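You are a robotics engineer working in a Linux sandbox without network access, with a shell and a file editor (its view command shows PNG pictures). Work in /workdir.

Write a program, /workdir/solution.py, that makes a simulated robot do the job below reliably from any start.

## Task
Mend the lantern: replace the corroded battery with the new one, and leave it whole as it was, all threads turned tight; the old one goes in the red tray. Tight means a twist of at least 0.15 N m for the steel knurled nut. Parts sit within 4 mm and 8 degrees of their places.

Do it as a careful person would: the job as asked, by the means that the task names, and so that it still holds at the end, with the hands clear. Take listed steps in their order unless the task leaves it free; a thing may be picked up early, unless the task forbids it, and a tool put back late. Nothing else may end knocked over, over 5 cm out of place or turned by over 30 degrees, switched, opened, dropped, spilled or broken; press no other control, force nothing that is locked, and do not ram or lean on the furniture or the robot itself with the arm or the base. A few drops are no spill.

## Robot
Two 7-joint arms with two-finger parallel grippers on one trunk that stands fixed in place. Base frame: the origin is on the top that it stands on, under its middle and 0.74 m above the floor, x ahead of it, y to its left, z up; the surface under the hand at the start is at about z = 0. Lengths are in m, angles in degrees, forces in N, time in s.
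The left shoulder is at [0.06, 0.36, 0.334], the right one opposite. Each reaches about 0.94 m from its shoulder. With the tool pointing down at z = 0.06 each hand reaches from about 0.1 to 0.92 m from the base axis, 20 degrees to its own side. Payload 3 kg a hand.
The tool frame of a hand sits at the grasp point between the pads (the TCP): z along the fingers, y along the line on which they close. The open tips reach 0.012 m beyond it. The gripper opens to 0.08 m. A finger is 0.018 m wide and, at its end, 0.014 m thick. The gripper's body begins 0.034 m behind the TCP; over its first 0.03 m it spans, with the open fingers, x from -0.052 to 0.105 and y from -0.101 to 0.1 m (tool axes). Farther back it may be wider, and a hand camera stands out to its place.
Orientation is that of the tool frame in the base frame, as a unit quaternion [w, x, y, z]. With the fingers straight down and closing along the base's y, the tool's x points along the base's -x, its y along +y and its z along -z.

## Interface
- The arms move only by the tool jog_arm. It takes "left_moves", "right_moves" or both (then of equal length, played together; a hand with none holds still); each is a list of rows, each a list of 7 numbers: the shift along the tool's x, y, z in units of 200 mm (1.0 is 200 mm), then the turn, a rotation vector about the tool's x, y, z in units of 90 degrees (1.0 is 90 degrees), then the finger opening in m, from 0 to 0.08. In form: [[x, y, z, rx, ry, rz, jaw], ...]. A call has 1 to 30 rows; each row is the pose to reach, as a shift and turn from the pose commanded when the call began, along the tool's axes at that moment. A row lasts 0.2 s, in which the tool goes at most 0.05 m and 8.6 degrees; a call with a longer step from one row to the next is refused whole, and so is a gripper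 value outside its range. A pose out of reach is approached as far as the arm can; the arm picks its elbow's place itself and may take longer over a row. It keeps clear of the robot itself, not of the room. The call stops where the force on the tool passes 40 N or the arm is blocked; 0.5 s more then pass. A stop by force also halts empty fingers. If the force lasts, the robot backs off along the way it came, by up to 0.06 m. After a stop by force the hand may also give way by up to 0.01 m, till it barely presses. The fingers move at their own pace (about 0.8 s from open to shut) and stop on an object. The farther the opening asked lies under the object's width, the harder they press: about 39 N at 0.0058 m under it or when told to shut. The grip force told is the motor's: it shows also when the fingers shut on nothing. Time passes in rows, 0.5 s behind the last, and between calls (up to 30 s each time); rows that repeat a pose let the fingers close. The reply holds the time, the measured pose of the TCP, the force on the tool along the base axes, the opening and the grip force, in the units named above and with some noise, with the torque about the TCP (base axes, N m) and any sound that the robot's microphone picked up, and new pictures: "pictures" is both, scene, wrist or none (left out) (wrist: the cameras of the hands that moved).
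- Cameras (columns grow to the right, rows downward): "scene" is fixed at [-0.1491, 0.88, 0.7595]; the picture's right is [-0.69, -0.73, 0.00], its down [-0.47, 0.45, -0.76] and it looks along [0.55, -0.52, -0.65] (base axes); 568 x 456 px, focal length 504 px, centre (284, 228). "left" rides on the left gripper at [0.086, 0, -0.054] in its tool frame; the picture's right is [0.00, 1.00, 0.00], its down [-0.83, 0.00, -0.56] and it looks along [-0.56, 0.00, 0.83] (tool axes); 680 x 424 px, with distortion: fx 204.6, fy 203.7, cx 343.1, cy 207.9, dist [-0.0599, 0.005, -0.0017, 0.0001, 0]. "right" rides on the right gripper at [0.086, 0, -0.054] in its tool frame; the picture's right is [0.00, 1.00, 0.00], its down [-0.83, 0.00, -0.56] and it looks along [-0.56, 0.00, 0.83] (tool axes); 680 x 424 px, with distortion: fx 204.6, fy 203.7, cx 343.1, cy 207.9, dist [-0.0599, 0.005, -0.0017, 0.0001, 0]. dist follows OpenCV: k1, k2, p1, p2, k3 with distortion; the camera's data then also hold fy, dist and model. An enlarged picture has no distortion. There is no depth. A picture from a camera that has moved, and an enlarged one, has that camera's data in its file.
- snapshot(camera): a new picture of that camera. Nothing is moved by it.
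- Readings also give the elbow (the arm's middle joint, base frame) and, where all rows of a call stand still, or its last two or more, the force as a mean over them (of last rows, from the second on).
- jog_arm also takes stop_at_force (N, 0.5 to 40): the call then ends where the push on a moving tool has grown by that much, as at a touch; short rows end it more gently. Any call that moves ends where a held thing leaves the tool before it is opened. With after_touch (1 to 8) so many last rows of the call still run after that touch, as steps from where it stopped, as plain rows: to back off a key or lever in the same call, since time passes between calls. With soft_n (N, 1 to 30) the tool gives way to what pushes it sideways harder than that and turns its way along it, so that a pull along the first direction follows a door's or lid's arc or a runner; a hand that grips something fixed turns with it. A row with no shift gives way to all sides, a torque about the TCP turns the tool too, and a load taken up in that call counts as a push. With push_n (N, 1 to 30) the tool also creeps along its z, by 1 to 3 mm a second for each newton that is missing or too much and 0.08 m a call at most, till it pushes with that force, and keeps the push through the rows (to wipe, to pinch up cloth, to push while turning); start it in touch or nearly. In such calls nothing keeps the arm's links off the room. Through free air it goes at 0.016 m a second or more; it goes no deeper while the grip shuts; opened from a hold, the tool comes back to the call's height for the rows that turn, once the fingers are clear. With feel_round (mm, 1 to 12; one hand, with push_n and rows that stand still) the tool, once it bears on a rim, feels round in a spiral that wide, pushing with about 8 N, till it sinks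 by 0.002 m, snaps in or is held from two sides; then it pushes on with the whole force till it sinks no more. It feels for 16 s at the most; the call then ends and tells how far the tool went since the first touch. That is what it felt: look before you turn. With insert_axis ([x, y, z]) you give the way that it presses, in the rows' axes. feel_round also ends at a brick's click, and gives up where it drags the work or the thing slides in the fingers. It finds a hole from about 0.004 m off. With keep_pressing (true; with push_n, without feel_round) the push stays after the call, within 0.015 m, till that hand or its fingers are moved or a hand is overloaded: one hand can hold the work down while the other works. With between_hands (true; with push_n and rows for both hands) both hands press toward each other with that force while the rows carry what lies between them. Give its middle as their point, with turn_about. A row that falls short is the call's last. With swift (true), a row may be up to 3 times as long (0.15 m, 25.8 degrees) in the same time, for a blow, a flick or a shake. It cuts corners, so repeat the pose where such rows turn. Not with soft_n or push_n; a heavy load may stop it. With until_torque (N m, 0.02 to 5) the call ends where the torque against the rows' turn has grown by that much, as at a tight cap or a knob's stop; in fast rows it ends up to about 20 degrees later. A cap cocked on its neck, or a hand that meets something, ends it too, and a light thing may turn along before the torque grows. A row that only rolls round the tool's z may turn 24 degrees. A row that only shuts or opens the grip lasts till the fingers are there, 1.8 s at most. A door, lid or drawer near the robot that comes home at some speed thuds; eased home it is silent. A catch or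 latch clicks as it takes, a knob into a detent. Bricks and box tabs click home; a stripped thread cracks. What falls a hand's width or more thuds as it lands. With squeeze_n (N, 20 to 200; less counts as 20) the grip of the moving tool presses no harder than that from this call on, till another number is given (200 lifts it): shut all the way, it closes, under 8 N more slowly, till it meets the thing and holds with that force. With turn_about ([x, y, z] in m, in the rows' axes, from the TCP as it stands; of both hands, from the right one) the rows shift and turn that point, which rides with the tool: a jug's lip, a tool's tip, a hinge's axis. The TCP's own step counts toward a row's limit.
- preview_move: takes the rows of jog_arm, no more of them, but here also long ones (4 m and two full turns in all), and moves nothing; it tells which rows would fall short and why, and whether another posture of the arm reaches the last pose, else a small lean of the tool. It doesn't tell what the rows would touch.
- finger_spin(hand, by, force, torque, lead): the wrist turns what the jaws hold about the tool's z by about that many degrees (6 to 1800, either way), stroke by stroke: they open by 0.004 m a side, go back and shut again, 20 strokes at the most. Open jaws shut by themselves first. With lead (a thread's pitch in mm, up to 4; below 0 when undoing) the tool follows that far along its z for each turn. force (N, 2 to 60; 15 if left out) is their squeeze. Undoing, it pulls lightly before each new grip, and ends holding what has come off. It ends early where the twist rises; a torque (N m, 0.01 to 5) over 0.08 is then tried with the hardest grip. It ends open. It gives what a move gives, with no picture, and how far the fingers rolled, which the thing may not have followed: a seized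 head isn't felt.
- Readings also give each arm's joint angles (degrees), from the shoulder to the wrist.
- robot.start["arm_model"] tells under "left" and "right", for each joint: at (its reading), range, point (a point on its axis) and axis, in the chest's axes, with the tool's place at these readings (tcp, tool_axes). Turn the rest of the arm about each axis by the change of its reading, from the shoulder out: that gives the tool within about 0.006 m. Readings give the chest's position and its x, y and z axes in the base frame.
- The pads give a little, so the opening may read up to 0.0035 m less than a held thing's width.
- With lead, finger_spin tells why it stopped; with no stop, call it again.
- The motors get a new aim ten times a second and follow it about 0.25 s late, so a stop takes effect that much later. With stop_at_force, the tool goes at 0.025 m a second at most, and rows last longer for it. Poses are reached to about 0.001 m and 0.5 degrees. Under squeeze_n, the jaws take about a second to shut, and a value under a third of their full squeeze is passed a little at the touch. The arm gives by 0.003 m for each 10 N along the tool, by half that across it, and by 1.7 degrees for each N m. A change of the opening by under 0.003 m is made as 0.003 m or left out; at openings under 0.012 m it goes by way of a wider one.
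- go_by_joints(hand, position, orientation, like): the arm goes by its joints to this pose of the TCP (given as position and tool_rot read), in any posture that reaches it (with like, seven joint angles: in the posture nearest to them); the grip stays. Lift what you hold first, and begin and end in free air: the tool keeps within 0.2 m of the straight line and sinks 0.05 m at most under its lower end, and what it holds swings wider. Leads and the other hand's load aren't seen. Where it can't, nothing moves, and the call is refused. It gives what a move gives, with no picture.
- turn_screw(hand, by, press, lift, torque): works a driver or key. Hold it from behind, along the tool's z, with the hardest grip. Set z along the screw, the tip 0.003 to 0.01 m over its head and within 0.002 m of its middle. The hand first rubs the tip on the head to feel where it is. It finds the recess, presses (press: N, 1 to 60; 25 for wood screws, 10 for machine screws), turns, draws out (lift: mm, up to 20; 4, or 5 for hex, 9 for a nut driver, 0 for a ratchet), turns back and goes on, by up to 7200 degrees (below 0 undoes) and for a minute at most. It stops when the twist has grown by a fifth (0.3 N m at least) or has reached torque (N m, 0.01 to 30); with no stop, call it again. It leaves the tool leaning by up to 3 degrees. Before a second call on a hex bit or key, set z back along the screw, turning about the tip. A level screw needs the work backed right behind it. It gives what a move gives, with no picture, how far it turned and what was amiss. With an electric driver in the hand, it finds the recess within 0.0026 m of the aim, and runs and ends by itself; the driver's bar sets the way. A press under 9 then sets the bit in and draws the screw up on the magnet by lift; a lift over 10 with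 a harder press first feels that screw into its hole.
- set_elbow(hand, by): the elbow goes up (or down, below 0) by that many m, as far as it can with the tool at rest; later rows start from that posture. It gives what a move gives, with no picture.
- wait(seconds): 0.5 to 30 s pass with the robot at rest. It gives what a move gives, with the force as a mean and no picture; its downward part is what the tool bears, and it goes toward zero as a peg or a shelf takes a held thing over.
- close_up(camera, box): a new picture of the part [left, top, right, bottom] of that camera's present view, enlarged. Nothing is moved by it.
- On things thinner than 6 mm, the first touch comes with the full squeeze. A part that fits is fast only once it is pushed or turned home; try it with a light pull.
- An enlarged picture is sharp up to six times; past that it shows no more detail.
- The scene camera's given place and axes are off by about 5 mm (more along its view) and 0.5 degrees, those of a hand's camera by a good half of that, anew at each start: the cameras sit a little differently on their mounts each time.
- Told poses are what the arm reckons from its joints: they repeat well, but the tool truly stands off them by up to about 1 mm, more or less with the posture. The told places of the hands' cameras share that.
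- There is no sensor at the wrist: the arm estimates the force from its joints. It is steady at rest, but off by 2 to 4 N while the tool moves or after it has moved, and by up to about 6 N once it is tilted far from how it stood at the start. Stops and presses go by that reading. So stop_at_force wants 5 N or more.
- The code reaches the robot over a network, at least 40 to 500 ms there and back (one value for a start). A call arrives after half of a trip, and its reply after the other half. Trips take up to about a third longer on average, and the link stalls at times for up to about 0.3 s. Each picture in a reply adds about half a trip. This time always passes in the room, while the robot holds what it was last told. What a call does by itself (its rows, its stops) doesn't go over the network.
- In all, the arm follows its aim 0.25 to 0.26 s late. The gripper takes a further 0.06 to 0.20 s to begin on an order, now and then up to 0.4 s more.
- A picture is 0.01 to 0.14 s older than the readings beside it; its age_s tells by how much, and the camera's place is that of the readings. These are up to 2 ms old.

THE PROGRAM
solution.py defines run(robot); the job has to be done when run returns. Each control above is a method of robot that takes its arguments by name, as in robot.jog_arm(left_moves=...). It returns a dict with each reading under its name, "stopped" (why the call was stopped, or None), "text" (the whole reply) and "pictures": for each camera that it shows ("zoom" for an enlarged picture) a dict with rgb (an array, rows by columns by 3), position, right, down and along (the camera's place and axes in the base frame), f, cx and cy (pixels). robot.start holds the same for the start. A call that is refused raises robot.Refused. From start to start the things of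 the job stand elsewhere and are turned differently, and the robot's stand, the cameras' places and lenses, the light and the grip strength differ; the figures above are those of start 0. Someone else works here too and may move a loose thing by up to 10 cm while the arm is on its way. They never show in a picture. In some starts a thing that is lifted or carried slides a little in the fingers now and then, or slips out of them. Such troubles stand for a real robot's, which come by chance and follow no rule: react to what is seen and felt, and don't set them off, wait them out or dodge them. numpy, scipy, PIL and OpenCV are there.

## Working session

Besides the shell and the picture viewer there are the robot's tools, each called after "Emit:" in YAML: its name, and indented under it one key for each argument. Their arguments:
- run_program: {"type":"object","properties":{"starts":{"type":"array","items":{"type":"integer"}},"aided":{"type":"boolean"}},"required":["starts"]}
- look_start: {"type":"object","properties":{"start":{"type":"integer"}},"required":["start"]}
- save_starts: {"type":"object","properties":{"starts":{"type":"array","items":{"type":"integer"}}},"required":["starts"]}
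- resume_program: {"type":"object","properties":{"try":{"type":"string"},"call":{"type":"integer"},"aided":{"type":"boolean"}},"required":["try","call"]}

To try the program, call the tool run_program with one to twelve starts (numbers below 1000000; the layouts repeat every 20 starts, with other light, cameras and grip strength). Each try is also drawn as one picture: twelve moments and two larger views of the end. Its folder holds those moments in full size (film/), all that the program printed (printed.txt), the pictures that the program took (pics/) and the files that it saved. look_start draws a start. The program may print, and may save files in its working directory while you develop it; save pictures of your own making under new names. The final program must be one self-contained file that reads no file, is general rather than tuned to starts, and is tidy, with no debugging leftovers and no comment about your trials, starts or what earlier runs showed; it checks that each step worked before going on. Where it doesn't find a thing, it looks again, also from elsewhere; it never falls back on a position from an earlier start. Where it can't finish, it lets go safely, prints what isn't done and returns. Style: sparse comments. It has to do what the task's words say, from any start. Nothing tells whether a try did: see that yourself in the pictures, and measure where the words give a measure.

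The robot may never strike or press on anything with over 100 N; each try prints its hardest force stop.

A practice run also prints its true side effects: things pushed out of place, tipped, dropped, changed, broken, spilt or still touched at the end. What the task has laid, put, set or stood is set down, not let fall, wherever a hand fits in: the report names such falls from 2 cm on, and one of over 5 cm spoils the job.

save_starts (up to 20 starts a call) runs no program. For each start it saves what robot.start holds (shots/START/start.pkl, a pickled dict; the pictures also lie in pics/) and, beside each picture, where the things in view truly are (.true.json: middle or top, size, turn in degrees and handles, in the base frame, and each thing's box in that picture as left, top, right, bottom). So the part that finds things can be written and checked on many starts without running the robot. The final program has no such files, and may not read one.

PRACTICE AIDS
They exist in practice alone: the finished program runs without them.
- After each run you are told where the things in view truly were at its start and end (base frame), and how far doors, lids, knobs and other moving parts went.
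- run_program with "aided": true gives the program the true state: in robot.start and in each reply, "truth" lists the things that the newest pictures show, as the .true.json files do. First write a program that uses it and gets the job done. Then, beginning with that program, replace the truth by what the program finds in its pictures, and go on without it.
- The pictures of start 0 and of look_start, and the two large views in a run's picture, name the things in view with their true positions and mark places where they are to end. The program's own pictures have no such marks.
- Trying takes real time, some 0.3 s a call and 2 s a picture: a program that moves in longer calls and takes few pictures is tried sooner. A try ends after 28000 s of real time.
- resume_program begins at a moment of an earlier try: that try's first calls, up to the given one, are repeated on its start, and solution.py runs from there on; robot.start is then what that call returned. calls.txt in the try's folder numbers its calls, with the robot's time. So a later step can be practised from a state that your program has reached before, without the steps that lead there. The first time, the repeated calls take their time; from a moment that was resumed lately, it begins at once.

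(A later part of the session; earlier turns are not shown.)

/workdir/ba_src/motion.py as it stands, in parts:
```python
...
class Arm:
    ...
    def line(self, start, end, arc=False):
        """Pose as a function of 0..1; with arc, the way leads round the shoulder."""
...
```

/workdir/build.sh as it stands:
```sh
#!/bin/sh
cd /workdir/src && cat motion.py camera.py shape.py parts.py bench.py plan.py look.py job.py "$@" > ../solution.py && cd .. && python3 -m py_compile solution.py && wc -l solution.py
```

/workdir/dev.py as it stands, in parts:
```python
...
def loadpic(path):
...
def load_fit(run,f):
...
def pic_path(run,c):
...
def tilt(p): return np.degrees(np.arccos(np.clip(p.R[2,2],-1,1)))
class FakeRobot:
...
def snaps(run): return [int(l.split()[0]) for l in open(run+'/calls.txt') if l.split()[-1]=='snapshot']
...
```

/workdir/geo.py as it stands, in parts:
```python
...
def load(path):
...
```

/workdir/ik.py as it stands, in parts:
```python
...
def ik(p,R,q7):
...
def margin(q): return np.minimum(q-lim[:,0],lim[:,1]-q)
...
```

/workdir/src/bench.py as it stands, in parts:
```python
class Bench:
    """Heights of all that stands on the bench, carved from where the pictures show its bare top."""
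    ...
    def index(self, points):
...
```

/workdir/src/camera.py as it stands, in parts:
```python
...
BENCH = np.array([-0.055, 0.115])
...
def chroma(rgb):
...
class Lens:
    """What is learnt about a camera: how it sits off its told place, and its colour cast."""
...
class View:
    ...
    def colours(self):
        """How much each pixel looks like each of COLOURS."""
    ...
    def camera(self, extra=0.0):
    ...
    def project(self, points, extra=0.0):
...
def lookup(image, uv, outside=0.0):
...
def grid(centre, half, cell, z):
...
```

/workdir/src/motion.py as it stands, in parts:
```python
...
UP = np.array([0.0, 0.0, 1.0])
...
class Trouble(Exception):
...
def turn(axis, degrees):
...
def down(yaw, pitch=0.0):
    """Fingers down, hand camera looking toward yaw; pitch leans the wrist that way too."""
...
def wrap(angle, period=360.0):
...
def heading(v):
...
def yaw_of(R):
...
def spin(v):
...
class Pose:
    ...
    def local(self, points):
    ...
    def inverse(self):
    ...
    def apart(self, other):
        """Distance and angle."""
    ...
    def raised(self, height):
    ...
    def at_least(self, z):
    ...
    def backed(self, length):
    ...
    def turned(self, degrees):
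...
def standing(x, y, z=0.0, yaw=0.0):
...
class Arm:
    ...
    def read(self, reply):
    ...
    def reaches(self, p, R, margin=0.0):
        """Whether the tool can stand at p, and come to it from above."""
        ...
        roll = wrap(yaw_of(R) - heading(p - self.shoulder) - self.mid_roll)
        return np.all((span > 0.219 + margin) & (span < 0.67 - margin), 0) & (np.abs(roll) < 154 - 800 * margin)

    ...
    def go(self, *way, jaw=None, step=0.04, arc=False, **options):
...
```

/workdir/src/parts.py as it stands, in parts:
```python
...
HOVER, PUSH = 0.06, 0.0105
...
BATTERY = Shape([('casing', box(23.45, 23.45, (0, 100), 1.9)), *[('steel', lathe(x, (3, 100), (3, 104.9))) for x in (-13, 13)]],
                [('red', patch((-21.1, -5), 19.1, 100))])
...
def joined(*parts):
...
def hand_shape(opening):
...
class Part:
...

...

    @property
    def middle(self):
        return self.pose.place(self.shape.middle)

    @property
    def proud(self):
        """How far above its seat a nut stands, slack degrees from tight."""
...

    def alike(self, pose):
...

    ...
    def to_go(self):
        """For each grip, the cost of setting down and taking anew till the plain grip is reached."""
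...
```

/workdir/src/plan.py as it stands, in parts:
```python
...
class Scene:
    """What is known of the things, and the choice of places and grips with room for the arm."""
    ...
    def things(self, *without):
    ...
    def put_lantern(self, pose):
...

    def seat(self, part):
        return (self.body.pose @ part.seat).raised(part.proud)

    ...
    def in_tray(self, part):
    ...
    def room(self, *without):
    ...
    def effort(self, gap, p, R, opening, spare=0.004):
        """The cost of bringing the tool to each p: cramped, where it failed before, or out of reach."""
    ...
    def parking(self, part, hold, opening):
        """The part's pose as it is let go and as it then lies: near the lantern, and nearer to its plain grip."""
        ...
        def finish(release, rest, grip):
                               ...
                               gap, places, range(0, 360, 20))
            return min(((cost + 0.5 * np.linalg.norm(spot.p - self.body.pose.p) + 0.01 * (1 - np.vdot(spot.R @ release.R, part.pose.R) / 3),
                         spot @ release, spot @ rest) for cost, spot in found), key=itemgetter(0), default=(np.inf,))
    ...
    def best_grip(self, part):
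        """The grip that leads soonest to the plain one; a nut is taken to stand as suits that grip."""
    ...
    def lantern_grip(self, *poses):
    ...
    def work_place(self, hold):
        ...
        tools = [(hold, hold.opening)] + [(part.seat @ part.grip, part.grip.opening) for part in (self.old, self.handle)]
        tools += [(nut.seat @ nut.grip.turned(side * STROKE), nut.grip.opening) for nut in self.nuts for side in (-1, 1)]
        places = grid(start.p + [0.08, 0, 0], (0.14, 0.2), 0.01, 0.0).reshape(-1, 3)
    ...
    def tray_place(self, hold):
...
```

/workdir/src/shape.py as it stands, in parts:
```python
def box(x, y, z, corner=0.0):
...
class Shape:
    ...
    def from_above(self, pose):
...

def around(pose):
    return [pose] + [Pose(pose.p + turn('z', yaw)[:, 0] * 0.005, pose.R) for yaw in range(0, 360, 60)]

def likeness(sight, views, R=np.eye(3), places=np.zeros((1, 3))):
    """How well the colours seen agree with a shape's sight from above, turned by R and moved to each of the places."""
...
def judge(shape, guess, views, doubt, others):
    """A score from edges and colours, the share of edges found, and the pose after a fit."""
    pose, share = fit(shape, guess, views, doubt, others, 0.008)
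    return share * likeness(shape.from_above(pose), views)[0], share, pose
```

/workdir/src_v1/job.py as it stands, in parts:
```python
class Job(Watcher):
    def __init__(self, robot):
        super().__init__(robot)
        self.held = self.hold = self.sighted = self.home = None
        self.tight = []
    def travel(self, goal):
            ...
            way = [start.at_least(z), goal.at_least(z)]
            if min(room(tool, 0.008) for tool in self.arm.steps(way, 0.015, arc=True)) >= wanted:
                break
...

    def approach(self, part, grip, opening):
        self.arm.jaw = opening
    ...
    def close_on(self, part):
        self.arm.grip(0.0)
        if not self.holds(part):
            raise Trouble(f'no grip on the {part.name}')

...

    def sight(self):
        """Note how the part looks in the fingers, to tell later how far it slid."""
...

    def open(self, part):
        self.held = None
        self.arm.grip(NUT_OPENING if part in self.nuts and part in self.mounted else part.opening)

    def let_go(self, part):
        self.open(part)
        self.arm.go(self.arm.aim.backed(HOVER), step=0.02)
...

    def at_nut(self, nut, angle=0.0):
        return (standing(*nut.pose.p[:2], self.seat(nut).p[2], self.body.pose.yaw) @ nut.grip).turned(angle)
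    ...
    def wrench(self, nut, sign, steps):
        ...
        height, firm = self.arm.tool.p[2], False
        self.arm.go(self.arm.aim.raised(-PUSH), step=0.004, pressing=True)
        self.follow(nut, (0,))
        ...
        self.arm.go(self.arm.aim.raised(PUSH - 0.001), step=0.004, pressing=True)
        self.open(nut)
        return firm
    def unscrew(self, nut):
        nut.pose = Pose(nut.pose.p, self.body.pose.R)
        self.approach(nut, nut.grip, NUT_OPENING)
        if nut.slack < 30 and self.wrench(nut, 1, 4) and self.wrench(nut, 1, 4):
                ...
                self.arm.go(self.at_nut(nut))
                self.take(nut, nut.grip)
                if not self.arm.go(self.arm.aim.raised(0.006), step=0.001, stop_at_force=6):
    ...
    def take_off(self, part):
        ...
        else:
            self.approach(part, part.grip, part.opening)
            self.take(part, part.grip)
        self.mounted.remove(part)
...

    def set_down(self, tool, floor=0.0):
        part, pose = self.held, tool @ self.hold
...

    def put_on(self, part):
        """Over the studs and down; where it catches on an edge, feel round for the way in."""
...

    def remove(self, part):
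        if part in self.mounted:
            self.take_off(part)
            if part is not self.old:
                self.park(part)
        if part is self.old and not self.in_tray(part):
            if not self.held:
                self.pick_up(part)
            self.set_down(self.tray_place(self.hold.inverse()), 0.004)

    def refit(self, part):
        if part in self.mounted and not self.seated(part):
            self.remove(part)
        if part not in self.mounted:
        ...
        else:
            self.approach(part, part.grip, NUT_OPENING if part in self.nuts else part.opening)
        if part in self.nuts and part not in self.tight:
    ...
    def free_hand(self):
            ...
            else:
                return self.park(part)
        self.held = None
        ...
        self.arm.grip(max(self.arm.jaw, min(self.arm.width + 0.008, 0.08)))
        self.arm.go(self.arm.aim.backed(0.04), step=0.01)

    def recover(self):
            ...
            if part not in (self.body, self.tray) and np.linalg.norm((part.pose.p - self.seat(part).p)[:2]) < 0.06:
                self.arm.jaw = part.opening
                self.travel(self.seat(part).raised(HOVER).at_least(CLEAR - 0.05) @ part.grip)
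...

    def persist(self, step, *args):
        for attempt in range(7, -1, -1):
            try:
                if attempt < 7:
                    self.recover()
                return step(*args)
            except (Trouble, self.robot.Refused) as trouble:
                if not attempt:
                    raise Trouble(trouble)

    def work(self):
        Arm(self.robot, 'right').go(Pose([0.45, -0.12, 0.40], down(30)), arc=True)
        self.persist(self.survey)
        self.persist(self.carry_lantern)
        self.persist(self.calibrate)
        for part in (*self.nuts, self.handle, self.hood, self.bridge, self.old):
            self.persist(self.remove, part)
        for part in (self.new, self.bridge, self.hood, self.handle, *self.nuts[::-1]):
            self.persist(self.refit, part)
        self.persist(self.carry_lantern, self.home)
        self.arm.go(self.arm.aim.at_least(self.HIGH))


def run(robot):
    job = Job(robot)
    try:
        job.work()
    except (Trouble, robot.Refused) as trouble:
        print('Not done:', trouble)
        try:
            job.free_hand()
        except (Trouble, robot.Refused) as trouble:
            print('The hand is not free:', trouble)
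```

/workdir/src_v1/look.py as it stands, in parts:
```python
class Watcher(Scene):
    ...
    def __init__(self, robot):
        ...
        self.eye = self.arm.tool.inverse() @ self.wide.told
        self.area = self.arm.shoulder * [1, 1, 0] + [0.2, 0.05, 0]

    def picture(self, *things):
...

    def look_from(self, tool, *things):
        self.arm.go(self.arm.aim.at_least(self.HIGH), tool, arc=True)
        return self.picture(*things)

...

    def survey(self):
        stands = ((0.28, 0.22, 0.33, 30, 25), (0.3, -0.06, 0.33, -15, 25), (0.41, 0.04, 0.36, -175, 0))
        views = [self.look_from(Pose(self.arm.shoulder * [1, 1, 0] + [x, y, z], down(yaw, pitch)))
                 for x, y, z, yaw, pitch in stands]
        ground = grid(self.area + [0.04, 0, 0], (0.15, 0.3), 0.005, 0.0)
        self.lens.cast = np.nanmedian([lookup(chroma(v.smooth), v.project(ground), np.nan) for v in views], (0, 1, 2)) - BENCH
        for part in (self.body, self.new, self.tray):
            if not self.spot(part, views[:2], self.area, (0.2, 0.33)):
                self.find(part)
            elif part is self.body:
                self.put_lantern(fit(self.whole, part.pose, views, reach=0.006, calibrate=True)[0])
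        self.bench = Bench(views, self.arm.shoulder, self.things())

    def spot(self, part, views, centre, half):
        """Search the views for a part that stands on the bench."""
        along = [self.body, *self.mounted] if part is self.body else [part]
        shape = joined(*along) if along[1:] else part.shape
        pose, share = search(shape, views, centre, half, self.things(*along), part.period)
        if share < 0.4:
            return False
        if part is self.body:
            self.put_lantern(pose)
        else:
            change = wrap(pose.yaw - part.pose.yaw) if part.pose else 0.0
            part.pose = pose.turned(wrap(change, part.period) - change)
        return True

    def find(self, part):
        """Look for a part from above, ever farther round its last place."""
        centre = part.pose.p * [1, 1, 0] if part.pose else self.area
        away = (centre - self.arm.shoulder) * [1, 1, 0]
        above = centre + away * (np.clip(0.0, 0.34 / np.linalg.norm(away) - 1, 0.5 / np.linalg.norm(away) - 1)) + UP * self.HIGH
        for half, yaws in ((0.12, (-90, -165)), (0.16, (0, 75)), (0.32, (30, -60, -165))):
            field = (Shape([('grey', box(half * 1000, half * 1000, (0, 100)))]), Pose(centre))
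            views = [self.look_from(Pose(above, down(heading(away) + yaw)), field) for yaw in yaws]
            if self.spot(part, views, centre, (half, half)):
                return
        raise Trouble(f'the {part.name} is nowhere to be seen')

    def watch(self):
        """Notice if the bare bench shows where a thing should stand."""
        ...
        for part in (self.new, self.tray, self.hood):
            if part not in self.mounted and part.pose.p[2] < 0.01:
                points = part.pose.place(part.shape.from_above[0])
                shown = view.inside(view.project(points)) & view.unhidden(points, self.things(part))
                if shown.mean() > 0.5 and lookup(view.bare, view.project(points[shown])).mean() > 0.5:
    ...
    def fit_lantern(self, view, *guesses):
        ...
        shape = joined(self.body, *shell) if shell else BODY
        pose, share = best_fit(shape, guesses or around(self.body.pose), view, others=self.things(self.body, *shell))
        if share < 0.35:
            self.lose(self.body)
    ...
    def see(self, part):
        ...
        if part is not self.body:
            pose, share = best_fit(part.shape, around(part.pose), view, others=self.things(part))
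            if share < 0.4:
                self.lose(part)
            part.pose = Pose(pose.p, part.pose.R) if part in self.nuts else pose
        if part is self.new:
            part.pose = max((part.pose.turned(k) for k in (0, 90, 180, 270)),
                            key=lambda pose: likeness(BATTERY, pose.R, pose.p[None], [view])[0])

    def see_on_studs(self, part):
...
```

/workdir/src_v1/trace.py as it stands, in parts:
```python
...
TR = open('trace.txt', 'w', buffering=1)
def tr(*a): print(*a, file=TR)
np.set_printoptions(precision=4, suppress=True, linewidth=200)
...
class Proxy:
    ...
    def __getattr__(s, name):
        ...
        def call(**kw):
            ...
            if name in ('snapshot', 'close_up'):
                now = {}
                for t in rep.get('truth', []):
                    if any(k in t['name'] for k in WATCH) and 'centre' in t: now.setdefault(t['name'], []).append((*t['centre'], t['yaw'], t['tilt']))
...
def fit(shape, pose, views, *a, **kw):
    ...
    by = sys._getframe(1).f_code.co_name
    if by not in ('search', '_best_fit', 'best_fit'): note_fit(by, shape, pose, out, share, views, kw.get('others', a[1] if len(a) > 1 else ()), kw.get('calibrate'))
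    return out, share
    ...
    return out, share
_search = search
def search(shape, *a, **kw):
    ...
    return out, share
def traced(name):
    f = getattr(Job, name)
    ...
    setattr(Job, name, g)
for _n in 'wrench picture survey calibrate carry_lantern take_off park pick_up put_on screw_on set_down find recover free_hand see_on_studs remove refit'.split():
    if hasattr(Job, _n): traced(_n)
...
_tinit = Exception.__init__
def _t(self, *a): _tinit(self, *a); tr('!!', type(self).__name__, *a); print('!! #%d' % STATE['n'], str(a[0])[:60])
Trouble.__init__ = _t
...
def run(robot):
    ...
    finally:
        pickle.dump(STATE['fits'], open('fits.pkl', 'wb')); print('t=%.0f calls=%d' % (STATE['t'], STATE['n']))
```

```bash
cd /workdir && cat > t10.py <<'EOF'
from dev import *
import ik as K
arm=Arm(FakeRobot(0),'left'); rng=np.random.default_rng(0)
rows=[]
t=time.time()
while len(rows)<260:
    r=rng.uniform(0.12,0.6); b=rng.uniform(-70,70); p=arm.shoulder*[1,1,0]+turn('z',b)[:,0]*r+UP*rng.uniform(0.02,0.09)
    yaw=rng.uniform(-180,180); pitch=rng.choice([-60,-50,-40,-30,30,40,50,60]); R=down(yaw,pitch)
    if not (arm.reaches(p,R,0.004) and arm.reaches(p-HOVER*R[:,2],R,0.004)): continue
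    best=(-99,None)
    for q7 in range(-208,119,6):
        for q in K.ik(p,R,q7):
            m=K.margin(q).min()
            if m>best[0] and abs(q[4])<110 and abs(q[2])<110 and abs(q[0])<110: best=(m,q)
    leandir=wrap(heading(-R[:,2])-b)
    rows.append((r,wrap(yaw-b),pitch,leandir,best[0],best[1]))
bad=[x for x in rows if x[4]<2]
print(len(bad),len(rows),time.time()-t)
for x in sorted(bad,key=lambda x:x[3]): print('r%.2f yaw%.0f pitch%d wristdir%.0f m%.0f'%x[:5],None if x[5] is None else x[5].round())
EOF
python3 t10.py
```

```text
18 260 3.953476667404175
r0.60 yaw2 pitch-60 wristdir-178 m-27 [ -0.  55. -21. 129.   0. -60.  20.]
r0.58 yaw-175 pitch50 wristdir-175 m-17 [  86.   51.  -20.  133.    0.  -50. -160.]
r0.49 yaw-173 pitch40 wristdir-173 m-15 [  81.   42.  -19.  149.   -1.  -48. -160.]
r0.58 yaw-170 pitch60 wristdir-170 m-22 [ 100.   62.  -49.  138.    1.  -55. -130.]
r0.53 yaw10 pitch-40 wristdir-170 m-3 [ 97.  33. -24. 148.   1. -36.  20.]
r0.49 yaw17 pitch-60 wristdir-163 m-27 [106.  58. -38. 150.  19. -60.  44.]
r0.50 yaw-162 pitch40 wristdir-162 m-7 [  32.   48.  -37.  147.   -1.  -40. -136.]
r0.49 yaw-161 pitch60 wristdir-161 m-20 [ 67.  93. -59. 150.   0. -53. -82.]
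r0.53 yaw23 pitch-60 wristdir-157 m-11 [ 87.  87. -59. 144.   1. -44.  92.]
r0.48 yaw24 pitch-40 wristdir-156 m-5 [  5.  51. -44. 151.  -1. -38.  56.]
r0.50 yaw-153 pitch40 wristdir-153 m0 [  40.   50.  -44.  148.    1.  -33. -124.]
r0.54 yaw36 pitch-50 wristdir-144 m-0 [110.  51. -27. 136.  50. -33.  20.]
r0.44 yaw-141 pitch50 wristdir-141 m-0 [-22. -83. 109. 153. -41. -33. -46.]
r0.45 yaw-34 pitch-40 wristdir146 m0 [  33.  -62. -108.  155.   39.  -33. -106.]
r0.52 yaw-19 pitch-60 wristdir161 m-17 [-106.   91.   60.  145.    0.  -50.  -94.]
r0.57 yaw-15 pitch-40 wristdir165 m0 [-81.  43.  27. 138.  -2. -33. -28.]
r0.57 yaw-11 pitch-40 wristdir169 m2 [-23.  35.  25. 141.   0. -31. -22.]
r0.57 yaw-7 pitch-50 wristdir173 m-18 [ 28.  54.  26. 134.  -1. -51. -28.]
```

```bash
cd /workdir && cat > t10.py <<'EOF'
from dev import *
import ik as K
arm=Arm(FakeRobot(0),'left'); rng=np.random.default_rng(1)
rows=[]
while len(rows)<1500:
    r=rng.uniform(0.12,0.7); b=rng.uniform(-40,40); p=arm.shoulder*[1,1,0]+turn('z',b)[:,0]*r+UP*rng.uniform(0.02,0.3)
    yaw=rng.uniform(-180,180); pitch=rng.uniform(-63,63); R=down(yaw,pitch)
    ts=arm.shoulder-p+arm.WRIST*R[:,2]; along=ts@R[:,2]; side=np.sqrt(ts@ts-along**2)-arm.CRANK; span=np.hypot(along,side)
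    if not (0.223<span<0.666 and abs(wrap(yaw_of(R) - heading(p - arm.shoulder) - arm.mid_roll))<150): continue
    best=-99; up=-99
    for q7 in range(-208,119,6):
        for q in K.ik(p,R,q7):
            m=K.margin(q).min()
            if abs(q[4])<110 and abs(q[2])<110 and abs(q[0])<110: best=max(best,m)
            if abs(q[4])<50 and abs(q[2])<70 and abs(q[0])<110: up=max(up,m)
    rows.append((span,np.degrees(np.arctan2(along,side)),best,up,along))
rows=np.array(rows)
im=np.full((500,900,3),255,np.uint8)
for s,a,m,u,al in rows: cv2.circle(im,(int(450+a*4),int(480-(s-0.2)*1000)),3,(0,160,0) if u>2 else (0,0,255) if m>2 else (255,0,0),-1)
for a in range(-90,91,30): cv2.line(im,(450+a*4,0),(450+a*4,500),(200,200,200)); cv2.putText(im,str(a),(450+a*4,495),0,0.4,(0,0,0))
for s in (0.3,0.4,0.5,0.6): cv2.putText(im,str(s),(0,int(480-(s-0.2)*1000)),0,0.4,(0,0,0))
Image.fromarray(im).save('v/m.png')
EOF
python3 t10.py
```

```text
(no output)
```

View /workdir/v/m.png

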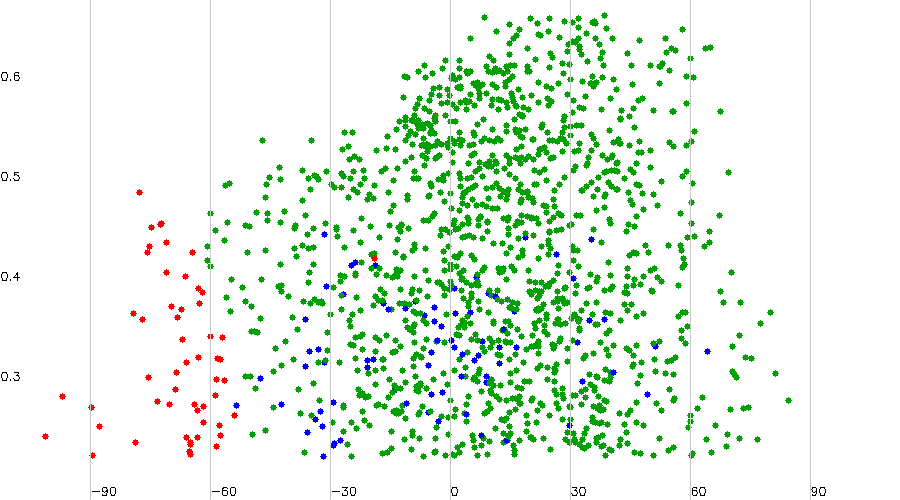

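```bash
cd /workdir/src && python3 - <<'EOF'
def sub(f, a, b):
    s=open(f).read(); assert s.count(a)==1,(f,a,s.count(a)); open(f,'w').write(s.replace(a,b))
def between(f, a, b, new):
    s=open(f).read(); i=s.index(a); j=s.index(b,i) if b else len(s); open(f,'w').write(s[:i]+new+s[j:])
sub('motion.py',"""        return np.all((span > 0.219 + margin) & (span < 0.67 - margin), 0) & (np.abs(roll) < 154 - 800 * margin)""",
"""        within = (span > 0.219 + margin) & (span < 0.67 - margin) & (along > -0.75 * span)
        return within.all(0) & (np.abs(roll) < 154 - 800 * margin)""")

between('look.py','    def survey(','    def watch(','''    def survey(self):
        stands = ((0.28, 0.22, 30, 25), (0.3, -0.06, -15, 25), (0.3, -0.3, 50, 0), (0.48, 0.04, -175, 0), (0.3, 0.33, -100, 0))
        views = [self.look_from(Pose(self.foot + [x, y, self.HIGH], down(yaw, pitch))) for x, y, yaw, pitch in stands]
        ground = grid(self.area + [0.04, 0, 0], (0.15, 0.3), 0.005, 0.0)
        self.lens.cast = np.nanmedian([lookup(chroma(v.smooth), v.project(ground), np.nan) for v in views], (0, 1, 2)) - BENCH
        for part in (self.body, self.new, self.tray):
            if not self.accept(part, self.candidates(part, views[:2], self.area, (0.2, 0.33), part.rests[:1]), 0.4):
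                self.find(part)
            elif part is self.body:
                self.put_lantern(fit(self.whole, part.pose, views, reach=0.006, calibrate=True)[0])
        self.bench = Bench(views, self.arm.shoulder, self.robot.start['chest position'], self.things())

    def looks_of(self, part):
        """The part's shape with all that is mounted on it, and the other things."""
        along = [self.body, *self.mounted] if part is self.body else [part]
        return joined(*along) if along[1:] else part.shape, self.things(*along)

    def candidates(self, part, views, centre, half, rests):
        shape, others = self.looks_of(part)
        guesses = [guess for rest in rests for _, guess in search(shape, rest, views, centre, half, others, part.period)]
        return sorted((judge(shape, guess, views, FLAT, others) for guess in guesses), key=itemgetter(0), reverse=True)

    def accept(self, part, candidates, least):
        _, share, pose = max(candidates, key=itemgetter(0), default=(0, 0, None))
        if share > least:
            self.put(part, pose)
        return share > least

    def look_round(self, centre, thing):
        views = []
        for yaw in heading(centre - self.foot) + np.array([-170, -50, 70]):
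            away = (centre - self.foot - turn('z', yaw)[:, 0] * 0.07) * [1, 1, 0]
            away *= np.clip(1, 0.3 / np.linalg.norm(away), 0.48 / np.linalg.norm(away))
            views.append(self.look_from(Pose(self.foot + away + UP * self.HIGH, down(yaw)), thing))
        return views

    def examine(self, part, guess):
        """Tell from close views how a part lies that seems to be at the guess."""
        shape, others = self.looks_of(part)
        place = guess.place(shape.middle)
        views = self.look_round(place, (shape, guess))
        found = self.candidates(part, views, place, (0.025, 0.025), part.rests)
        return self.accept(part, found, 0.45)

    def find(self, part):
        """Look for a part from above, ever farther round its last place."""
        centre = part.middle * [1, 1, 0] if part.pose else self.area
        for half in (0.13, 0.2, 0.35):
            views = self.look_round(centre, (Shape([('casing', box(half * 1000, half * 1000, (0, 100)))]), Pose(centre)))
            tried = []
            for _, _, guess in self.candidates(part, views, centre, (half, half), part.rests):
                place = guess.place(part.shape.middle)
                if len(tried) < 3 and all(np.linalg.norm(place - other) > 0.03 for other in tried):
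                    tried.append(place)
                    if self.examine(part, guess):
                        return
        raise Trouble(f'the {part.name} is nowhere to be seen')

''')
sub('look.py',"""        self.area = self.arm.shoulder * [1, 1, 0] + [0.2, 0.05, 0]
""","""        self.foot = self.arm.shoulder * [1, 1, 0]
        self.area = self.foot + [0.2, 0.05, 0]
""")
sub('look.py',"""            if part not in self.mounted and part.pose.p[2] < 0.01:
                points = part.pose.place(part.shape.from_above[0])
""","""            if part not in self.mounted and part.stands:
                points = part.shape.from_above(part.pose)[0]
""")
sub('look.py',"""            part.pose = Pose(pose.p, part.pose.R) if part in self.nuts else pose
        if part is self.new:
            part.pose = max((part.pose.turned(k) for k in (0, 90, 180, 270)),
                            key=lambda pose: likeness(BATTERY, pose.R, pose.p[None], [view])[0])
""","""            self.put(part, pose)
        if part is self.new and part.pose.R[2, 2] > 0.9:
            part.pose = max((part.pose @ standing(0, 0, 0, yaw) for yaw in range(0, 360, 90)),
                            key=lambda pose: likeness(BATTERY.from_above(pose), [view])[0])
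""")
sub('plan.py',"""    def seat(self, part):""","""    def put(self, part, pose):
        if part is self.body:
            self.put_lantern(pose)
        else:
            part.pose = max(part.alike(pose), key=lambda alike: np.vdot(alike.R, (part.pose or pose).R))

    def seat(self, part):""")
sub('parts.py',"""    @property
    def proud(""","""    @property
    def stands(self):
        return self.pose.R[2, 2] > 0.999 and self.pose.p[2] < 0.006

    @property
    def proud(""")

f='job.py'
sub(f,"self.held = self.hold = self.sighted = self.home = None","self.held = self.grip = self.hold = self.sighted = self.goal = self.home = None")
sub(f,"room(tool, 0.008)","room(tool, 0.015)")
between(f,'    def approach(','    def sight(','''    def approach(self, part, grip):
        self.grip, self.arm.jaw, self.goal = grip, grip.opening, part.pose @ grip
        self.travel(self.goal.backed(HOVER))
        self.see(part)
        tool = part.pose @ grip
        if tool.apart(self.goal)[1] > 20:
            raise Trouble(f'the {part.name} stands turned')
        self.arm.go(tool.backed(HOVER - 0.015))
        if self.arm.go(tool, step=0.004, stop_at_force=7):
            raise Trouble(f'the hand met something at the {part.name}')

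    def close_on(self, part):
        self.arm.grip(0.0)
        if not self.holding():
            raise Trouble(f'no grip on the {part.name}')

    def holding(self):
        return self.arm.jaw == 0 and -0.005 < self.arm.width - self.grip.width < 0.003

    def take(self, part):
        self.close_on(part)
        off = (part.pose @ self.grip).local(self.arm.tool.p)
        self.held, self.hold = part, Pose(-off * [1, 0, 1]) @ self.grip.inverse()

''')
between(f,'    def open(','    def at_nut(','''    def open(self):
        self.held = None
        self.arm.grip(self.grip.opening)

    def let_go(self, part):
        self.open()
        self.arm.go(self.arm.aim.backed(HOVER), step=0.02)
        self.see(part)

    def carry_lantern(self, home=False):
        """By its handle and just off the bench: to where the upright hand reaches it, or home again."""
        self.approach(self.body, self.lantern_grip(self.body.pose, *[self.home] * home))
        self.watch()
        self.home = self.home or self.body.pose
        goal = self.home if home else self.work_place(self.grip)
        self.take(self.body)
        self.arm.go(self.arm.aim.raised(0.011), step=0.004)
        self.arm.go((goal @ self.grip).raised(0.011), step=0.012)
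        self.lower(goal @ self.grip)
        self.put_lantern(goal)
        self.let_go(self.body)

''')
s=open(f).read()
s=s.replace("self.approach(nut, nut.grip, NUT_OPENING)","self.approach(nut, nut.grip)").replace("self.approach(part, part.grip, NUT_OPENING if part in self.nuts else part.opening)","self.approach(part, part.grip)")
s=s.replace("NUT_OPENING","nut.grip.opening").replace("self.open(nut)","self.open()").replace("self.open(part)","self.open()").replace("self.take(nut, nut.grip)","self.take(nut)")
s=s.replace("self.approach(part, part.grip, part.opening)\n            self.take(part, part.grip)","self.approach(part, part.grip)\n            self.take(part)")
s=s.replace("self.arm.aim.raised(-PUSH), step=0.004","self.arm.aim.raised(-PUSH), step=0.0015")
open(f,'w').write(s)
between(f,'    def set_down(','    def put_on(','''    def set_down(self, release, rest):
        part, self.goal = self.held, release @ self.hold.inverse()
        self.travel(self.goal.raised(0.04))
        if part is self.old and self.in_tray(part):
            self.see(self.tray)
        if not -0.004 < self.lower(self.goal) < 0.024:
            raise Trouble(f'the {part.name} does not reach the bench')
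        part.pose = rest
        self.let_go(part)

    def park(self):
        self.set_down(*self.parking(self.held, self.hold.inverse(), self.grip.opening))

    def lift(self, part, grip):
        self.approach(part, grip)
        self.take(part)
        if grip is part.grip:
            self.sight()
        self.arm.go(self.arm.aim.raised(0.02), step=0.006)

    def set_right(self, part):
        """Take the part and set it down anew, till it stands on the bench where the plain grip reaches it."""
        for _ in range(6):
            grip = self.best_grip(part)
            if grip is part.grip and part.stands:
                return
            self.lift(part, grip)
            self.park()
        raise Trouble(f'the {part.name} does not come to stand')

    def pick_up(self, part):
        self.set_right(part)
        self.lift(part, part.grip)

''')
between(f,'    def remove(','    def refit(','''    def remove(self, part):
        if part in self.mounted:
            self.take_off(part)
            self.park()
        else:
            self.set_right(part)

    def discard(self, part):
        while part in self.mounted or not self.in_tray(part):
            (self.take_off if part in self.mounted else self.pick_up)(part)
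            self.set_down(*self.tray_place(self.hold.inverse()))

''')
sub(f,"if not self.holds(part):\n                self.missing","if not self.holding():\n                self.missing")
sub(f,"return self.park(part)","return self.park()")
sub(f,"""        self.arm.go(self.arm.aim.backed(0.04), step=0.01)
""","""        with suppress(Trouble):
            self.arm.go(self.arm.aim.backed(0.04), step=0.01)
""")
sub(f,"self.arm.jaw = part.opening","self.arm.jaw = part.grip.opening")
between(f,'    def persist(',None,'''    def persist(self, step, *args):
        for attempt in range(9, -1, -1):
            try:
                if attempt < 9:
                    self.recover()
                return step(*args)
            except (Trouble, self.robot.Refused) as trouble:
                self.failed += [self.goal] * bool(self.goal)
                self.goal = None
                if not attempt:
                    raise Trouble(trouble)

    def steps(self):
        return [('clear the right arm away', self.clear_right_arm), ('find the things', self.survey),
                ('bring the lantern in reach', self.carry_lantern), ('measure the lantern', self.calibrate),
                *[(f'take off the {part.name}', self.remove, part) for part in (*self.nuts, self.handle, self.hood, self.bridge)],
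                ('put the corroded battery in the tray', self.discard, self.old),
                *[(f'fit the {part.name}', self.refit, part)
                  for part in (self.new, self.bridge, self.hood, self.handle, *self.nuts[::-1])],
                ('stand the lantern back', self.carry_lantern, True), ('lift the hand clear', self.rise)]


def run(robot):
    job = Job(robot)
    steps = job.steps()
    try:
        while steps:
            job.persist(*steps[0][1:])
            del steps[0]
    except Trouble as trouble:
        print(f'Stopped: {trouble}. Not done:', '; '.join(step[0] for step in steps))
        with suppress(Trouble, robot.Refused):
            job.free_hand()
''')
sub('look.py',"""    def look_from(self, tool, *things):
        self.arm.go(self.arm.aim.at_least(self.HIGH), tool, arc=True)
""","""    def clear_right_arm(self):
        Arm(self.robot, 'right').go(Pose([0.36, -0.42, 0.42], down(0)), arc=True)

    def rise(self):
        self.arm.go(self.arm.aim.at_least(self.HIGH))

    def look_from(self, tool, *things):
        self.arm.go(self.arm.aim.at_least(self.HIGH), tool, arc=True)
""")
EOF
grep -n "opening\|width" job.py look.py | cut -c1-150
```

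```text
job.py:41:        self.grip, self.arm.jaw, self.goal = grip, grip.opening, part.pose @ grip
job.py:57:        return self.arm.jaw == 0 and -0.005 < self.arm.width - self.grip.width < 0.003
job.py:93:        self.arm.grip(self.grip.opening)
job.py:129:        self.arm.go(self.at_nut(nut, -sign * STROKE), jaw=nut.grip.opening)
job.py:135:            rows += [(self.at_nut(nut, angle), nut.grip.opening) for angle in swing[::-1]]
job.py:144:        self.arm.go(self.at_nut(nut, -sign * STROKE), jaw=nut.grip.opening)
job.py:210:        self.set_down(*self.parking(self.held, self.hold.inverse(), self.grip.opening))
job.py:300:        self.arm.grip(max(self.arm.jaw, min(self.arm.width + 0.008, 0.08)))
job.py:311:                self.arm.jaw = part.grip.opening
look.py:17:        hand = [(hand_shape(self.arm.width), self.arm.tool)]
```

```bash
cd /workdir/src && python3 - <<'EOF'
s=open('trace.py').read()
i=s.index('_search = search'); j=s.index('def traced(')
s=s[:i]+'''_cands = Job.candidates
def _c(self, part, views, centre, half, rests):
    t = time.process_time(); out = _cands(self, part, views, centre, half, rests)
    def which(p): return int(np.argmax([r.R[2] @ p.R[2] for r in part.rests]))
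    tr('    cands', part.name, 'half', half[0], '%.1fs' % (time.process_time() - t), *['[%.2f %.2f r%d %s]' % (a, b, which(p), (p.place(part.shape.middle) * 1000).round().astype(int)) for a, b, p in out[:4]])
    STATE.setdefault('finds', []).append(dict(call=STATE['n'], part=self.parts.index(part), views=[v.call for v in views], hands=[v.hand for v in views], centre=centre, half=half, mount=self.lens.mount.copy(), cast=self.lens.cast.copy(),
        poses=[p.pose and (p.pose.p, p.pose.R) for p in self.parts], mounted=[self.parts.index(p) for p in self.mounted], truth=STATE.get('alltruth', [])[-3:]))
    return out
Job.candidates = _c
_best_grip = Job.best_grip
def _bg(self, part):
    t = time.process_time(); g = _best_grip(self, part); tool = part.pose @ g
    tr('    grip', part.grips.index(g), (g.p * 1000).round(), 'w', g.width, 'lean %.0f' % (180 - tilt_of(tool.R)), 'effort %.2f' % self.effort(self.room(part), tool.p, tool.R, g.opening), 'togo %.1f' % part.to_go[part.grips.index(g)], '%.1fs' % (time.process_time() - t))
    return g
Job.best_grip = _bg
_parking = Job.parking
def _pk(self, part, hold, opening):
    t = time.process_time(); rel, rest = _parking(self, part, hold, opening); tool = rel @ hold
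    tr('    parking', rest.p, 'rest', int(np.argmax([r.R[2] @ rest.R[2] for r in part.rests])), 'tip %.0f' % rel.apart(rest)[1], 'lean %.0f' % (180 - tilt_of(tool.R)), 'effort %.2f' % self.effort(self.room(part), tool.p, tool.R, opening), '%.1fs' % (time.process_time() - t))
    return rel, rest
Job.parking = _pk
'''+s[j:]
s=s.replace("not in ('search', '_best_fit', 'best_fit')","not in ('judge', '_best_fit', 'best_fit')")
s=s.replace("                now = {}\n","                now = {}; STATE.setdefault('alltruth', []).append([t for t in rep.get('truth', []) if 'centre' in t])\n")
s=s.replace("remove refit'","remove refit discard examine set_right lift'")
s=s.replace("pickle.dump(STATE['fits'], open('fits.pkl', 'wb'));","pickle.dump(STATE['fits'], open('fits.pkl', 'wb')); pickle.dump(STATE.get('finds', []), open('finds.pkl', 'wb')); STATE['job'].bench and pickle.dump(STATE['job'].bench.height, open('height.pkl', 'wb'));")
s=s.replace("print('!! #%d' % STATE['n'], str(a[0])[:60])","QUIET or print('!! #%d' % STATE['n'], str(a[0])[:60])").replace("def tr(*a)","QUIET = False\ndef tr(*a)")
open('trace.py','w').write(s)
EOF
cat > x4.py <<'EOF'


QUIET = True
def drop(job, rng):
    arm, part = job.arm, job.held
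    for _ in range(200):
        p = job.body.pose.p + turn('z', rng.uniform(0, 360))[:, 0] * rng.uniform(0.09, 0.2)
        R = spin(turn('z', rng.uniform(0, 360))[:, 0] * np.radians(rng.uniform(10, 62))) @ arm.aim.R
        tool = Pose(p, R)
        tool = tool.raised(rng.uniform(0.09, 0.15) - (tool @ job.hold).place(part.shape.corners)[:, 2].min())
        gap = job.room(part)
        if 0.2 < p[0] < 0.42 and 0.17 < p[1] < 0.68 and job.effort(gap, tool.p, tool.R, 0.08, 0.01) < 0.1 and gap((tool @ job.hold).place(part.shape.cloud)) > 0.02: break
    job.travel(tool)
    tr('DROP', part.name)
    arm.grip(min(0.08, job.grip.width + 0.02)); arm.grip(0.0)
    job.recover()
def run(robot):
    robot = Proxy(robot); job = Job(robot); rng = np.random.default_rng(int(abs(robot.start['left_position'][0]) * 1e6)); log = []
    def attempt(f, *a):
        try: job.persist(f, *a); return True
        except Trouble as e: tr('FAILED', e); log.append('FAIL(%s)' % str(e)[:40]); job.missing = []
        try: job.free_hand()
        except Exception: job.held = None
        job.missing = []
    try:
        for step in job.steps()[:4]: job.persist(*step[1:])
        for part in (*job.nuts, job.handle, job.hood, job.bridge, job.old, job.new):
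            log.append(part.name[-6:])
            for k in range(1 if part in (*job.nuts, job.old, job.new) else 2):
                if not attempt(lambda: job.take_off(part) if part in job.mounted else job.pick_up(part)): break
                try: drop(job, rng)
                except Trouble as e: tr('FAILED', e); log.append('LOST(%s)' % str(e)[:30]); job.missing = []; job.held = None; break
                log.append('r%d' % int(np.argmax([r.R[2] @ part.pose.R[2] for r in part.rests])))
                if not attempt(job.discard if part is job.old else job.set_right, part): break
    except Exception: tr(traceback.format_exc()); print(traceback.format_exc()[-600:])
    finally:
        pickle.dump(STATE['fits'], open('fits.pkl', 'wb')); pickle.dump(STATE.get('finds', []), open('finds.pkl', 'wb')); pickle.dump(job.bench.height, open('height.pkl', 'wb'))
        print(*log, 't=%.0f calls=%d' % (STATE['t'], STATE['n']))
EOF
sed -i 's/^def drop(job, rng):/def drop(job, rng):/' x4.py
cd .. && cat > t9.py <<'EOF'
from dev import *
job=Job(FakeRobot(2)); run='runs/020_start2'
calls=snaps(run)[:3]; it=iter(calls+[calls[2]]*2)
job.look_from=lambda tool,*things: View(loadpic(pic_path(run,next(it))),job.lens,[(hand_shape(0.08),tool)])
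t=time.time(); job.survey(); print('survey',time.time()-t,[(p.name,p.pose.p,round(p.pose.yaw)) for p in (job.body,job.new,job.tray)])
t=time.time(); g=job.lantern_grip(job.body.pose); w=job.work_place(g); print('work',time.time()-t,w.p,w.yaw); job.put_lantern(w)
for part in (*job.nuts,job.handle,job.hood,job.bridge):
    job.mounted.remove(part); t=time.time(); rel,rest=job.parking(part,part.grip,part.grip.opening); part.pose=rest; t1=time.time(); g=job.best_grip(part); print(part.name,rest.p,round(rest.yaw),'%.1f %.1f'%(t1-t,time.time()-t1),g is part.grip)
job.mounted.remove(job.old); rel,rest=job.tray_place(job.old.grip); job.old.pose=rest; print(rel.p,rest.p,tilt(rel))
t=time.time(); g=job.best_grip(job.new); print(g.p,180-tilt(job.new.pose@g)); rel,rest=job.parking(job.new,g,g.opening); print(rest.p,time.time()-t)
EOF
python3 t9.py && ./build.sh trace.py x4.py
```

```text
survey 7.166758060455322 [('lantern', array([0.2644, 0.4025, 0.    ]), 131), ('new battery', array([0.2563, 0.2155, 0.    ]), -125), ('red tray', array([0.2268, 0.5724, 0.    ]), 58)]Traceback (most recent call last):
  File "/workdir/t9.py", line 6, in <module>
    t=time.time(); g=job.lantern_grip(job.body.pose); w=job.work_place(g); print('work',time.time()-t,w.p,w.yaw); job.put_lantern(w)
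                     ~~~~~~~~~~~~~~~~^^^^^^^^^^^^^^^
  File "<string>", line 123, in lantern_grip
  File "<string>", line 16, in cheapest
dev.Trouble: no grip on the lantern is in reach
```

```bash
cd /workdir && cat > t10.py <<'EOF'
from dev import *
job=Job(FakeRobot(2)); run='runs/020_start2'
V=[View(loadpic(pic_path(run,c)),job.lens,[]) for c in snaps(run)[:2]]
ground = grid(job.area + [0.04, 0, 0], (0.15, 0.3), 0.005, 0.0)
job.lens.cast = np.nanmedian([lookup(chroma(v.smooth), v.project(ground), np.nan) for v in V], (0, 1, 2)) - BENCH
shape,others=job.looks_of(job.body)
t=time.time()
for s,g in search(shape,job.body.rests[0],V,job.area,(0.2,0.33),others,360): print(s,g.p,g.yaw, [ (round(a,2),round(b,2),p.p,p.yaw) for a,b,p in [judge(shape,g,V,FLAT,others)]])
print(time.time()-t)
EOF
python3 t10.py; grep -m3 "search\|T orange" runs/020_start2/trace.txt
```

```text
0.533163523556936 [0.269  0.3994 0.    ] -48.000000000000036 [(np.float64(0.26), np.float64(0.46), array([0.2685, 0.3975, 0.    ]), np.float64(-49.0534591398541))]
0.4940124857848007 [0.2588 0.4086 0.    ] 132.0 [(np.float64(0.35), np.float64(0.64), array([0.2632, 0.404 , 0.    ]), np.float64(130.99226955353765))]
0.3908088189305146 [0.2559 0.4115 0.    ] -59.99999999999999 [(np.float64(0.23), np.float64(0.43), array([0.2585, 0.4097, 0.    ]), np.float64(-51.11603282407183))]
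0.3690752413361313 [0.254  0.3929 0.    ] 108.0 [(np.float64(0.12), np.float64(0.3), array([0.2556, 0.3917, 0.    ]), np.float64(110.25734305226209))]
1.7387971878051758
      T orange lantern (0.247, 0.388, 0.074, -49.0, 0)
    search OTHER (array([0.2631, 0.4039, 0.    ]), np.float64(-49.1)) share 0.75
    search BATTERY (array([0.2562, 0.2158, 0.    ]), np.float64(-125.1)) share 0.98
```

```bash
cd /workdir && python3 - <<'EOF'
def sub(f, a, b):
    s=open(f).read(); assert s.count(a)==1,(f,a,s.count(a)); open(f,'w').write(s.replace(a,b))
sub('src/shape.py','def around(pose):','''def aligned(shape, pose, views, others, reach=0.01):
    """The pose, shifted along the bench and turned a little, at which the most edges lie on the pictures' edges."""
    middle = Pose(pose.place(shape.middle))
    turns = [middle.turned(angle) @ middle.inverse() for angle in (0, -4, 4)]
    shifts, score = grid((0, 0), (reach, reach), reach / 5, 0.0).reshape(-1, 3), np.zeros((3, 121))
    for view in views:
        scale = view.focal[0] / np.linalg.norm(middle.p - view.camera().p)
        points, across, tint = shape.outline(pose, view, max(3, scale / 400), others)
        if len(points):
            uv = view.project(np.array([turned.place(points) for turned in turns])[:, None] + shifts[:, None])
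            inner, outer = (uv + side * across * max(1.2, scale * reach / 7) for side in (-1, 1))
            step = np.linalg.norm(lookup(view.smooth, inner) - lookup(view.smooth, outer), axis=-1)
            agrees = np.zeros_like(step)
            for k in set(tint) - {-1}:
                agrees[..., tint == k] = np.subtract(*(lookup(view.colours[k], at[:, :, tint == k]) for at in (inner, outer)))
            score += np.sum(step / (step + 25) * np.clip(0.5 + agrees, 0, 1), -1)
    i, j = np.unravel_index(score.argmax(), score.shape)
    return Pose(shifts[j]) @ turns[i] @ pose


def around(pose):''')
EOF
cat > t10.py <<'EOF'
from dev import *
import collections
rng=np.random.default_rng(0); res=collections.defaultdict(list)
def shape_by(name):
    sc=SC
    if name in ('WHOLE','LIDDED','HOODED'): return joined(*[sc.body,sc.hood,sc.handle,*sc.nuts][:{'WHOLE':5,'LIDDED':3,'HOODED':2}[name]])
    return globals()[name]
SC=Scene(None); import dev; dev.shape_by=shape_by
for run in ('020_start0','020_start8','020_start13','020_start9'):
    r='runs/'+run
    F=[f for f in pickle.load(open(r+'/fits.pkl','rb')) if f['by'] in('see','fit_lantern') and f['share']>0.5]
    n=collections.Counter()
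    for f in F:
        n[f['shape']]+=1
        if n[f['shape']]>4: continue
        S,P,V,O=load_fit(r,f)
        ref,sh=fit(S,P,V,others=O)
        g=Pose(ref.p+turn('z',rng.uniform(0,360))[:,0]*rng.uniform(0.004,0.009),ref.R).turned(rng.uniform(-5,5))
        t=time.time(); a=best_fit(S,around(g),V[0],others=O)[0]; t1=time.time(); b=fit(S,aligned(S,g,V,O),V,others=O)[0]; t2=time.time()
        res[f['shape']].append((a.apart(ref)[0]<0.0007,b.apart(ref)[0]<0.0007,t1-t,t2-t1,sh))
for k,v in res.items(): print(k,len(v),np.mean(v,0))
EOF
python3 t10.py
```

```text
LIDDED 16 [1.     1.     1.2808 0.4501 0.8929]
NUT 16 [1.     1.     0.3462 0.0833 0.8957]
HANDLE 16 [1.     1.     0.3622 0.2134 0.9669]
HOODED 12 [1.     1.     0.8652 0.2331 0.8282]
HOOD 16 [1.     1.     0.284  0.1329 0.9503]
BODY 16 [1.     1.     0.4519 0.204  0.923 ]
BRIDGE 16 [0.9375 1.     0.4766 0.1342 0.9849]
BATTERY 16 [1.     1.     0.5349 0.1523 0.9376]
TRAY 4 [0.75   0.75   0.8089 0.1403 0.7274]
```

```bash
cd /workdir && python3 - <<'EOF'
def sub(f, a, b):
    s=open(f).read(); assert s.count(a)==1,(f,a,s.count(a)); open(f,'w').write(s.replace(a,b))
def between(f, a, b, new):
    s=open(f).read(); i=s.index(a); j=s.index(b,i) if b else len(s); open(f,'w').write(s[:i]+new+s[j:])
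between('src/shape.py','def around(','def likeness(','')
sub('src/shape.py','fit(shape, guess, views, doubt, others, 0.008)','fit(shape, aligned(shape, guess, views, others), views, doubt, others, 0.006)')
sub('src/look.py',"""        pose, share = best_fit(shape, guesses or around(self.body.pose), view, others=self.things(self.body, *shell))
""","""        others = self.things(self.body, *shell)
        guesses = guesses or (self.body.pose, aligned(shape, self.body.pose, [view], others))
        pose, share = best_fit(shape, guesses, view, others=others)
""")
sub('src/look.py',"""            pose, share = best_fit(part.shape, around(part.pose), view, others=self.things(part))
""","""            others = self.things(part)
            pose, share = best_fit(part.shape, (part.pose, aligned(part.shape, part.pose, [view], others)), view, others=others)
""")
EOF
cat > t10.py <<'EOF'
from dev import *
job=Job(FakeRobot(2))
for run in sorted(glob.glob('runs/020_*'))+['runs/019_start1','runs/019_start3']:
    job.lens=Lens()
    for p in job.parts: p.pose=None
    V=[View(loadpic(pic_path(run,c)),job.lens,[]) for c in snaps(run)[:3]]
    ground = grid(job.area + [0.04, 0, 0], (0.15, 0.3), 0.005, 0.0)
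    job.lens.cast = np.nanmedian([lookup(chroma(v.smooth), v.project(ground), np.nan) for v in V], (0, 1, 2)) - BENCH
    T=[l for l in open(run+'/trace.txt') if 'T orange' in l][0].split('(')[1].split(',')[3]
    out=[]
    for n in (2,3):
        t=time.time(); C=job.candidates(job.body,V[:n],job.area,(0.2,0.33),job.body.rests)
        out.append(' '.join('%.2f/%.2f@%.0f'%(a,b,p.yaw) for a,b,p in C[:3])+' %.0fs |'%(time.time()-t))
    print(run[-7:],T,*out)
EOF
python3 t10.py
```

```text
_start0  -96.0 0.45/0.73@-96 0.29/0.60@84 0.11/0.30@124 2s | 0.37/0.65@-96 0.28/0.54@84 0.10/0.25@51 2s |
start10  -69.0 0.57/0.80@-69 0.57/0.79@-69 0.33/0.66@111 2s | 0.43/0.66@-69 0.31/0.56@111 0.14/0.32@143 2s |
start11  -81.0 0.41/0.63@-81 0.25/0.51@99 0.10/0.29@-55 2s | 0.35/0.57@-81 0.28/0.50@99 0.11/0.25@132 3s |
start12  -79.0 0.56/0.81@-79 0.33/0.67@101 0.11/0.28@131 2s | 0.51/0.80@-79 0.38/0.67@101 0.14/0.33@-53 3s |
start13  -92.0 0.56/0.80@-92 0.55/0.79@-92 0.32/0.65@88 2s | 0.46/0.72@-92 0.32/0.57@88 0.11/0.25@65 3s |
start14  -89.0 0.45/0.65@-89 0.22/0.39@-89 0.21/0.47@91 2s | 0.39/0.62@-89 0.27/0.50@91 0.10/0.24@115 3s |
start15  -63.0 0.36/0.54@-63 0.35/0.53@-64 0.25/0.48@117 2s | 0.30/0.50@-64 0.24/0.44@117 0.13/0.29@-42 3s |
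_start2  -49.0 0.50/0.76@-49 0.50/0.76@-49 0.35/0.65@131 2s | 0.40/0.65@-49 0.30/0.54@131 0.14/0.31@150 3s |
_start4  -99.0 0.46/0.68@-98 0.27/0.53@82 0.10/0.24@115 2s | 0.32/0.52@-98 0.23/0.43@81 0.12/0.28@-115 3s |
_start6  -78.0 0.53/0.74@-77 0.51/0.73@-77 0.29/0.59@103 2s | 0.39/0.61@-78 0.27/0.52@103 0.15/0.36@73 3s |
_start8  -79.0 0.42/0.67@-79 0.42/0.67@-79 0.26/0.51@-79 2s | 0.32/0.57@-79 0.22/0.47@101 0.10/0.27@73 3s |
_start9  -107.0 0.36/0.56@-107 0.23/0.49@73 0.10/0.27@103 2s | 0.36/0.57@-107 0.27/0.50@73 0.11/0.27@104 2s |
_start1  -83.0 0.36/0.56@-83 0.36/0.56@-83 0.22/0.46@97 1s | 0.35/0.59@-83 0.27/0.51@97 0.10/0.27@61 2s |
_start3  -82.0 0.49/0.75@-82 0.28/0.60@98 0.12/0.32@147 2s | 0.41/0.68@-82 0.28/0.54@98 0.10/0.27@72 3s |
```

```bash
cd /workdir && python3 t9.py && ./build.sh trace.py x4.py
```

```text
survey 6.074145078659058 [('lantern', array([0.2644, 0.4025, 0.    ]), -49), ('new battery', array([0.2562, 0.2158, 0.    ]), -125), ('red tray', array([0.2259, 0.5714, 0.    ]), 59)]
work 1.9462368488311768 [0.3644 0.4625 0.    ] -69.11233404812222
nut [0.3749 0.62   0.    ] -120 1.7 0.1 True
nut [0.4499 0.635  0.    ] -60 1.8 0.3 True
handle [0.3749 0.695  0.    ] 40 2.3 0.1 True
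hood [0.3599 0.17   0.    ] 160 2.5 0.1 True
contact bridge [ 0.1499 -0.13    0.    ] 0 2.5 0.1 True
[0.2329 0.5842 0.0072] [0.2329 0.5842 0.004 ] 5.9999999999999645
[ 0.     -0.0027  0.0845] 20.000000000000057
[0.1649 0.05   0.    ] 2.2403006553649902
1496 solution.py
```

```bash
cd /workdir && sed -i 's/cost + 0.5 \* np.linalg.norm(spot.p - self.body.pose.p)/cost + 3 * np.sum((spot.p - self.body.pose.p) ** 2)/' src/plan.py && ./build.sh trace.py x4.py
```

```text
1496 solution.py
```

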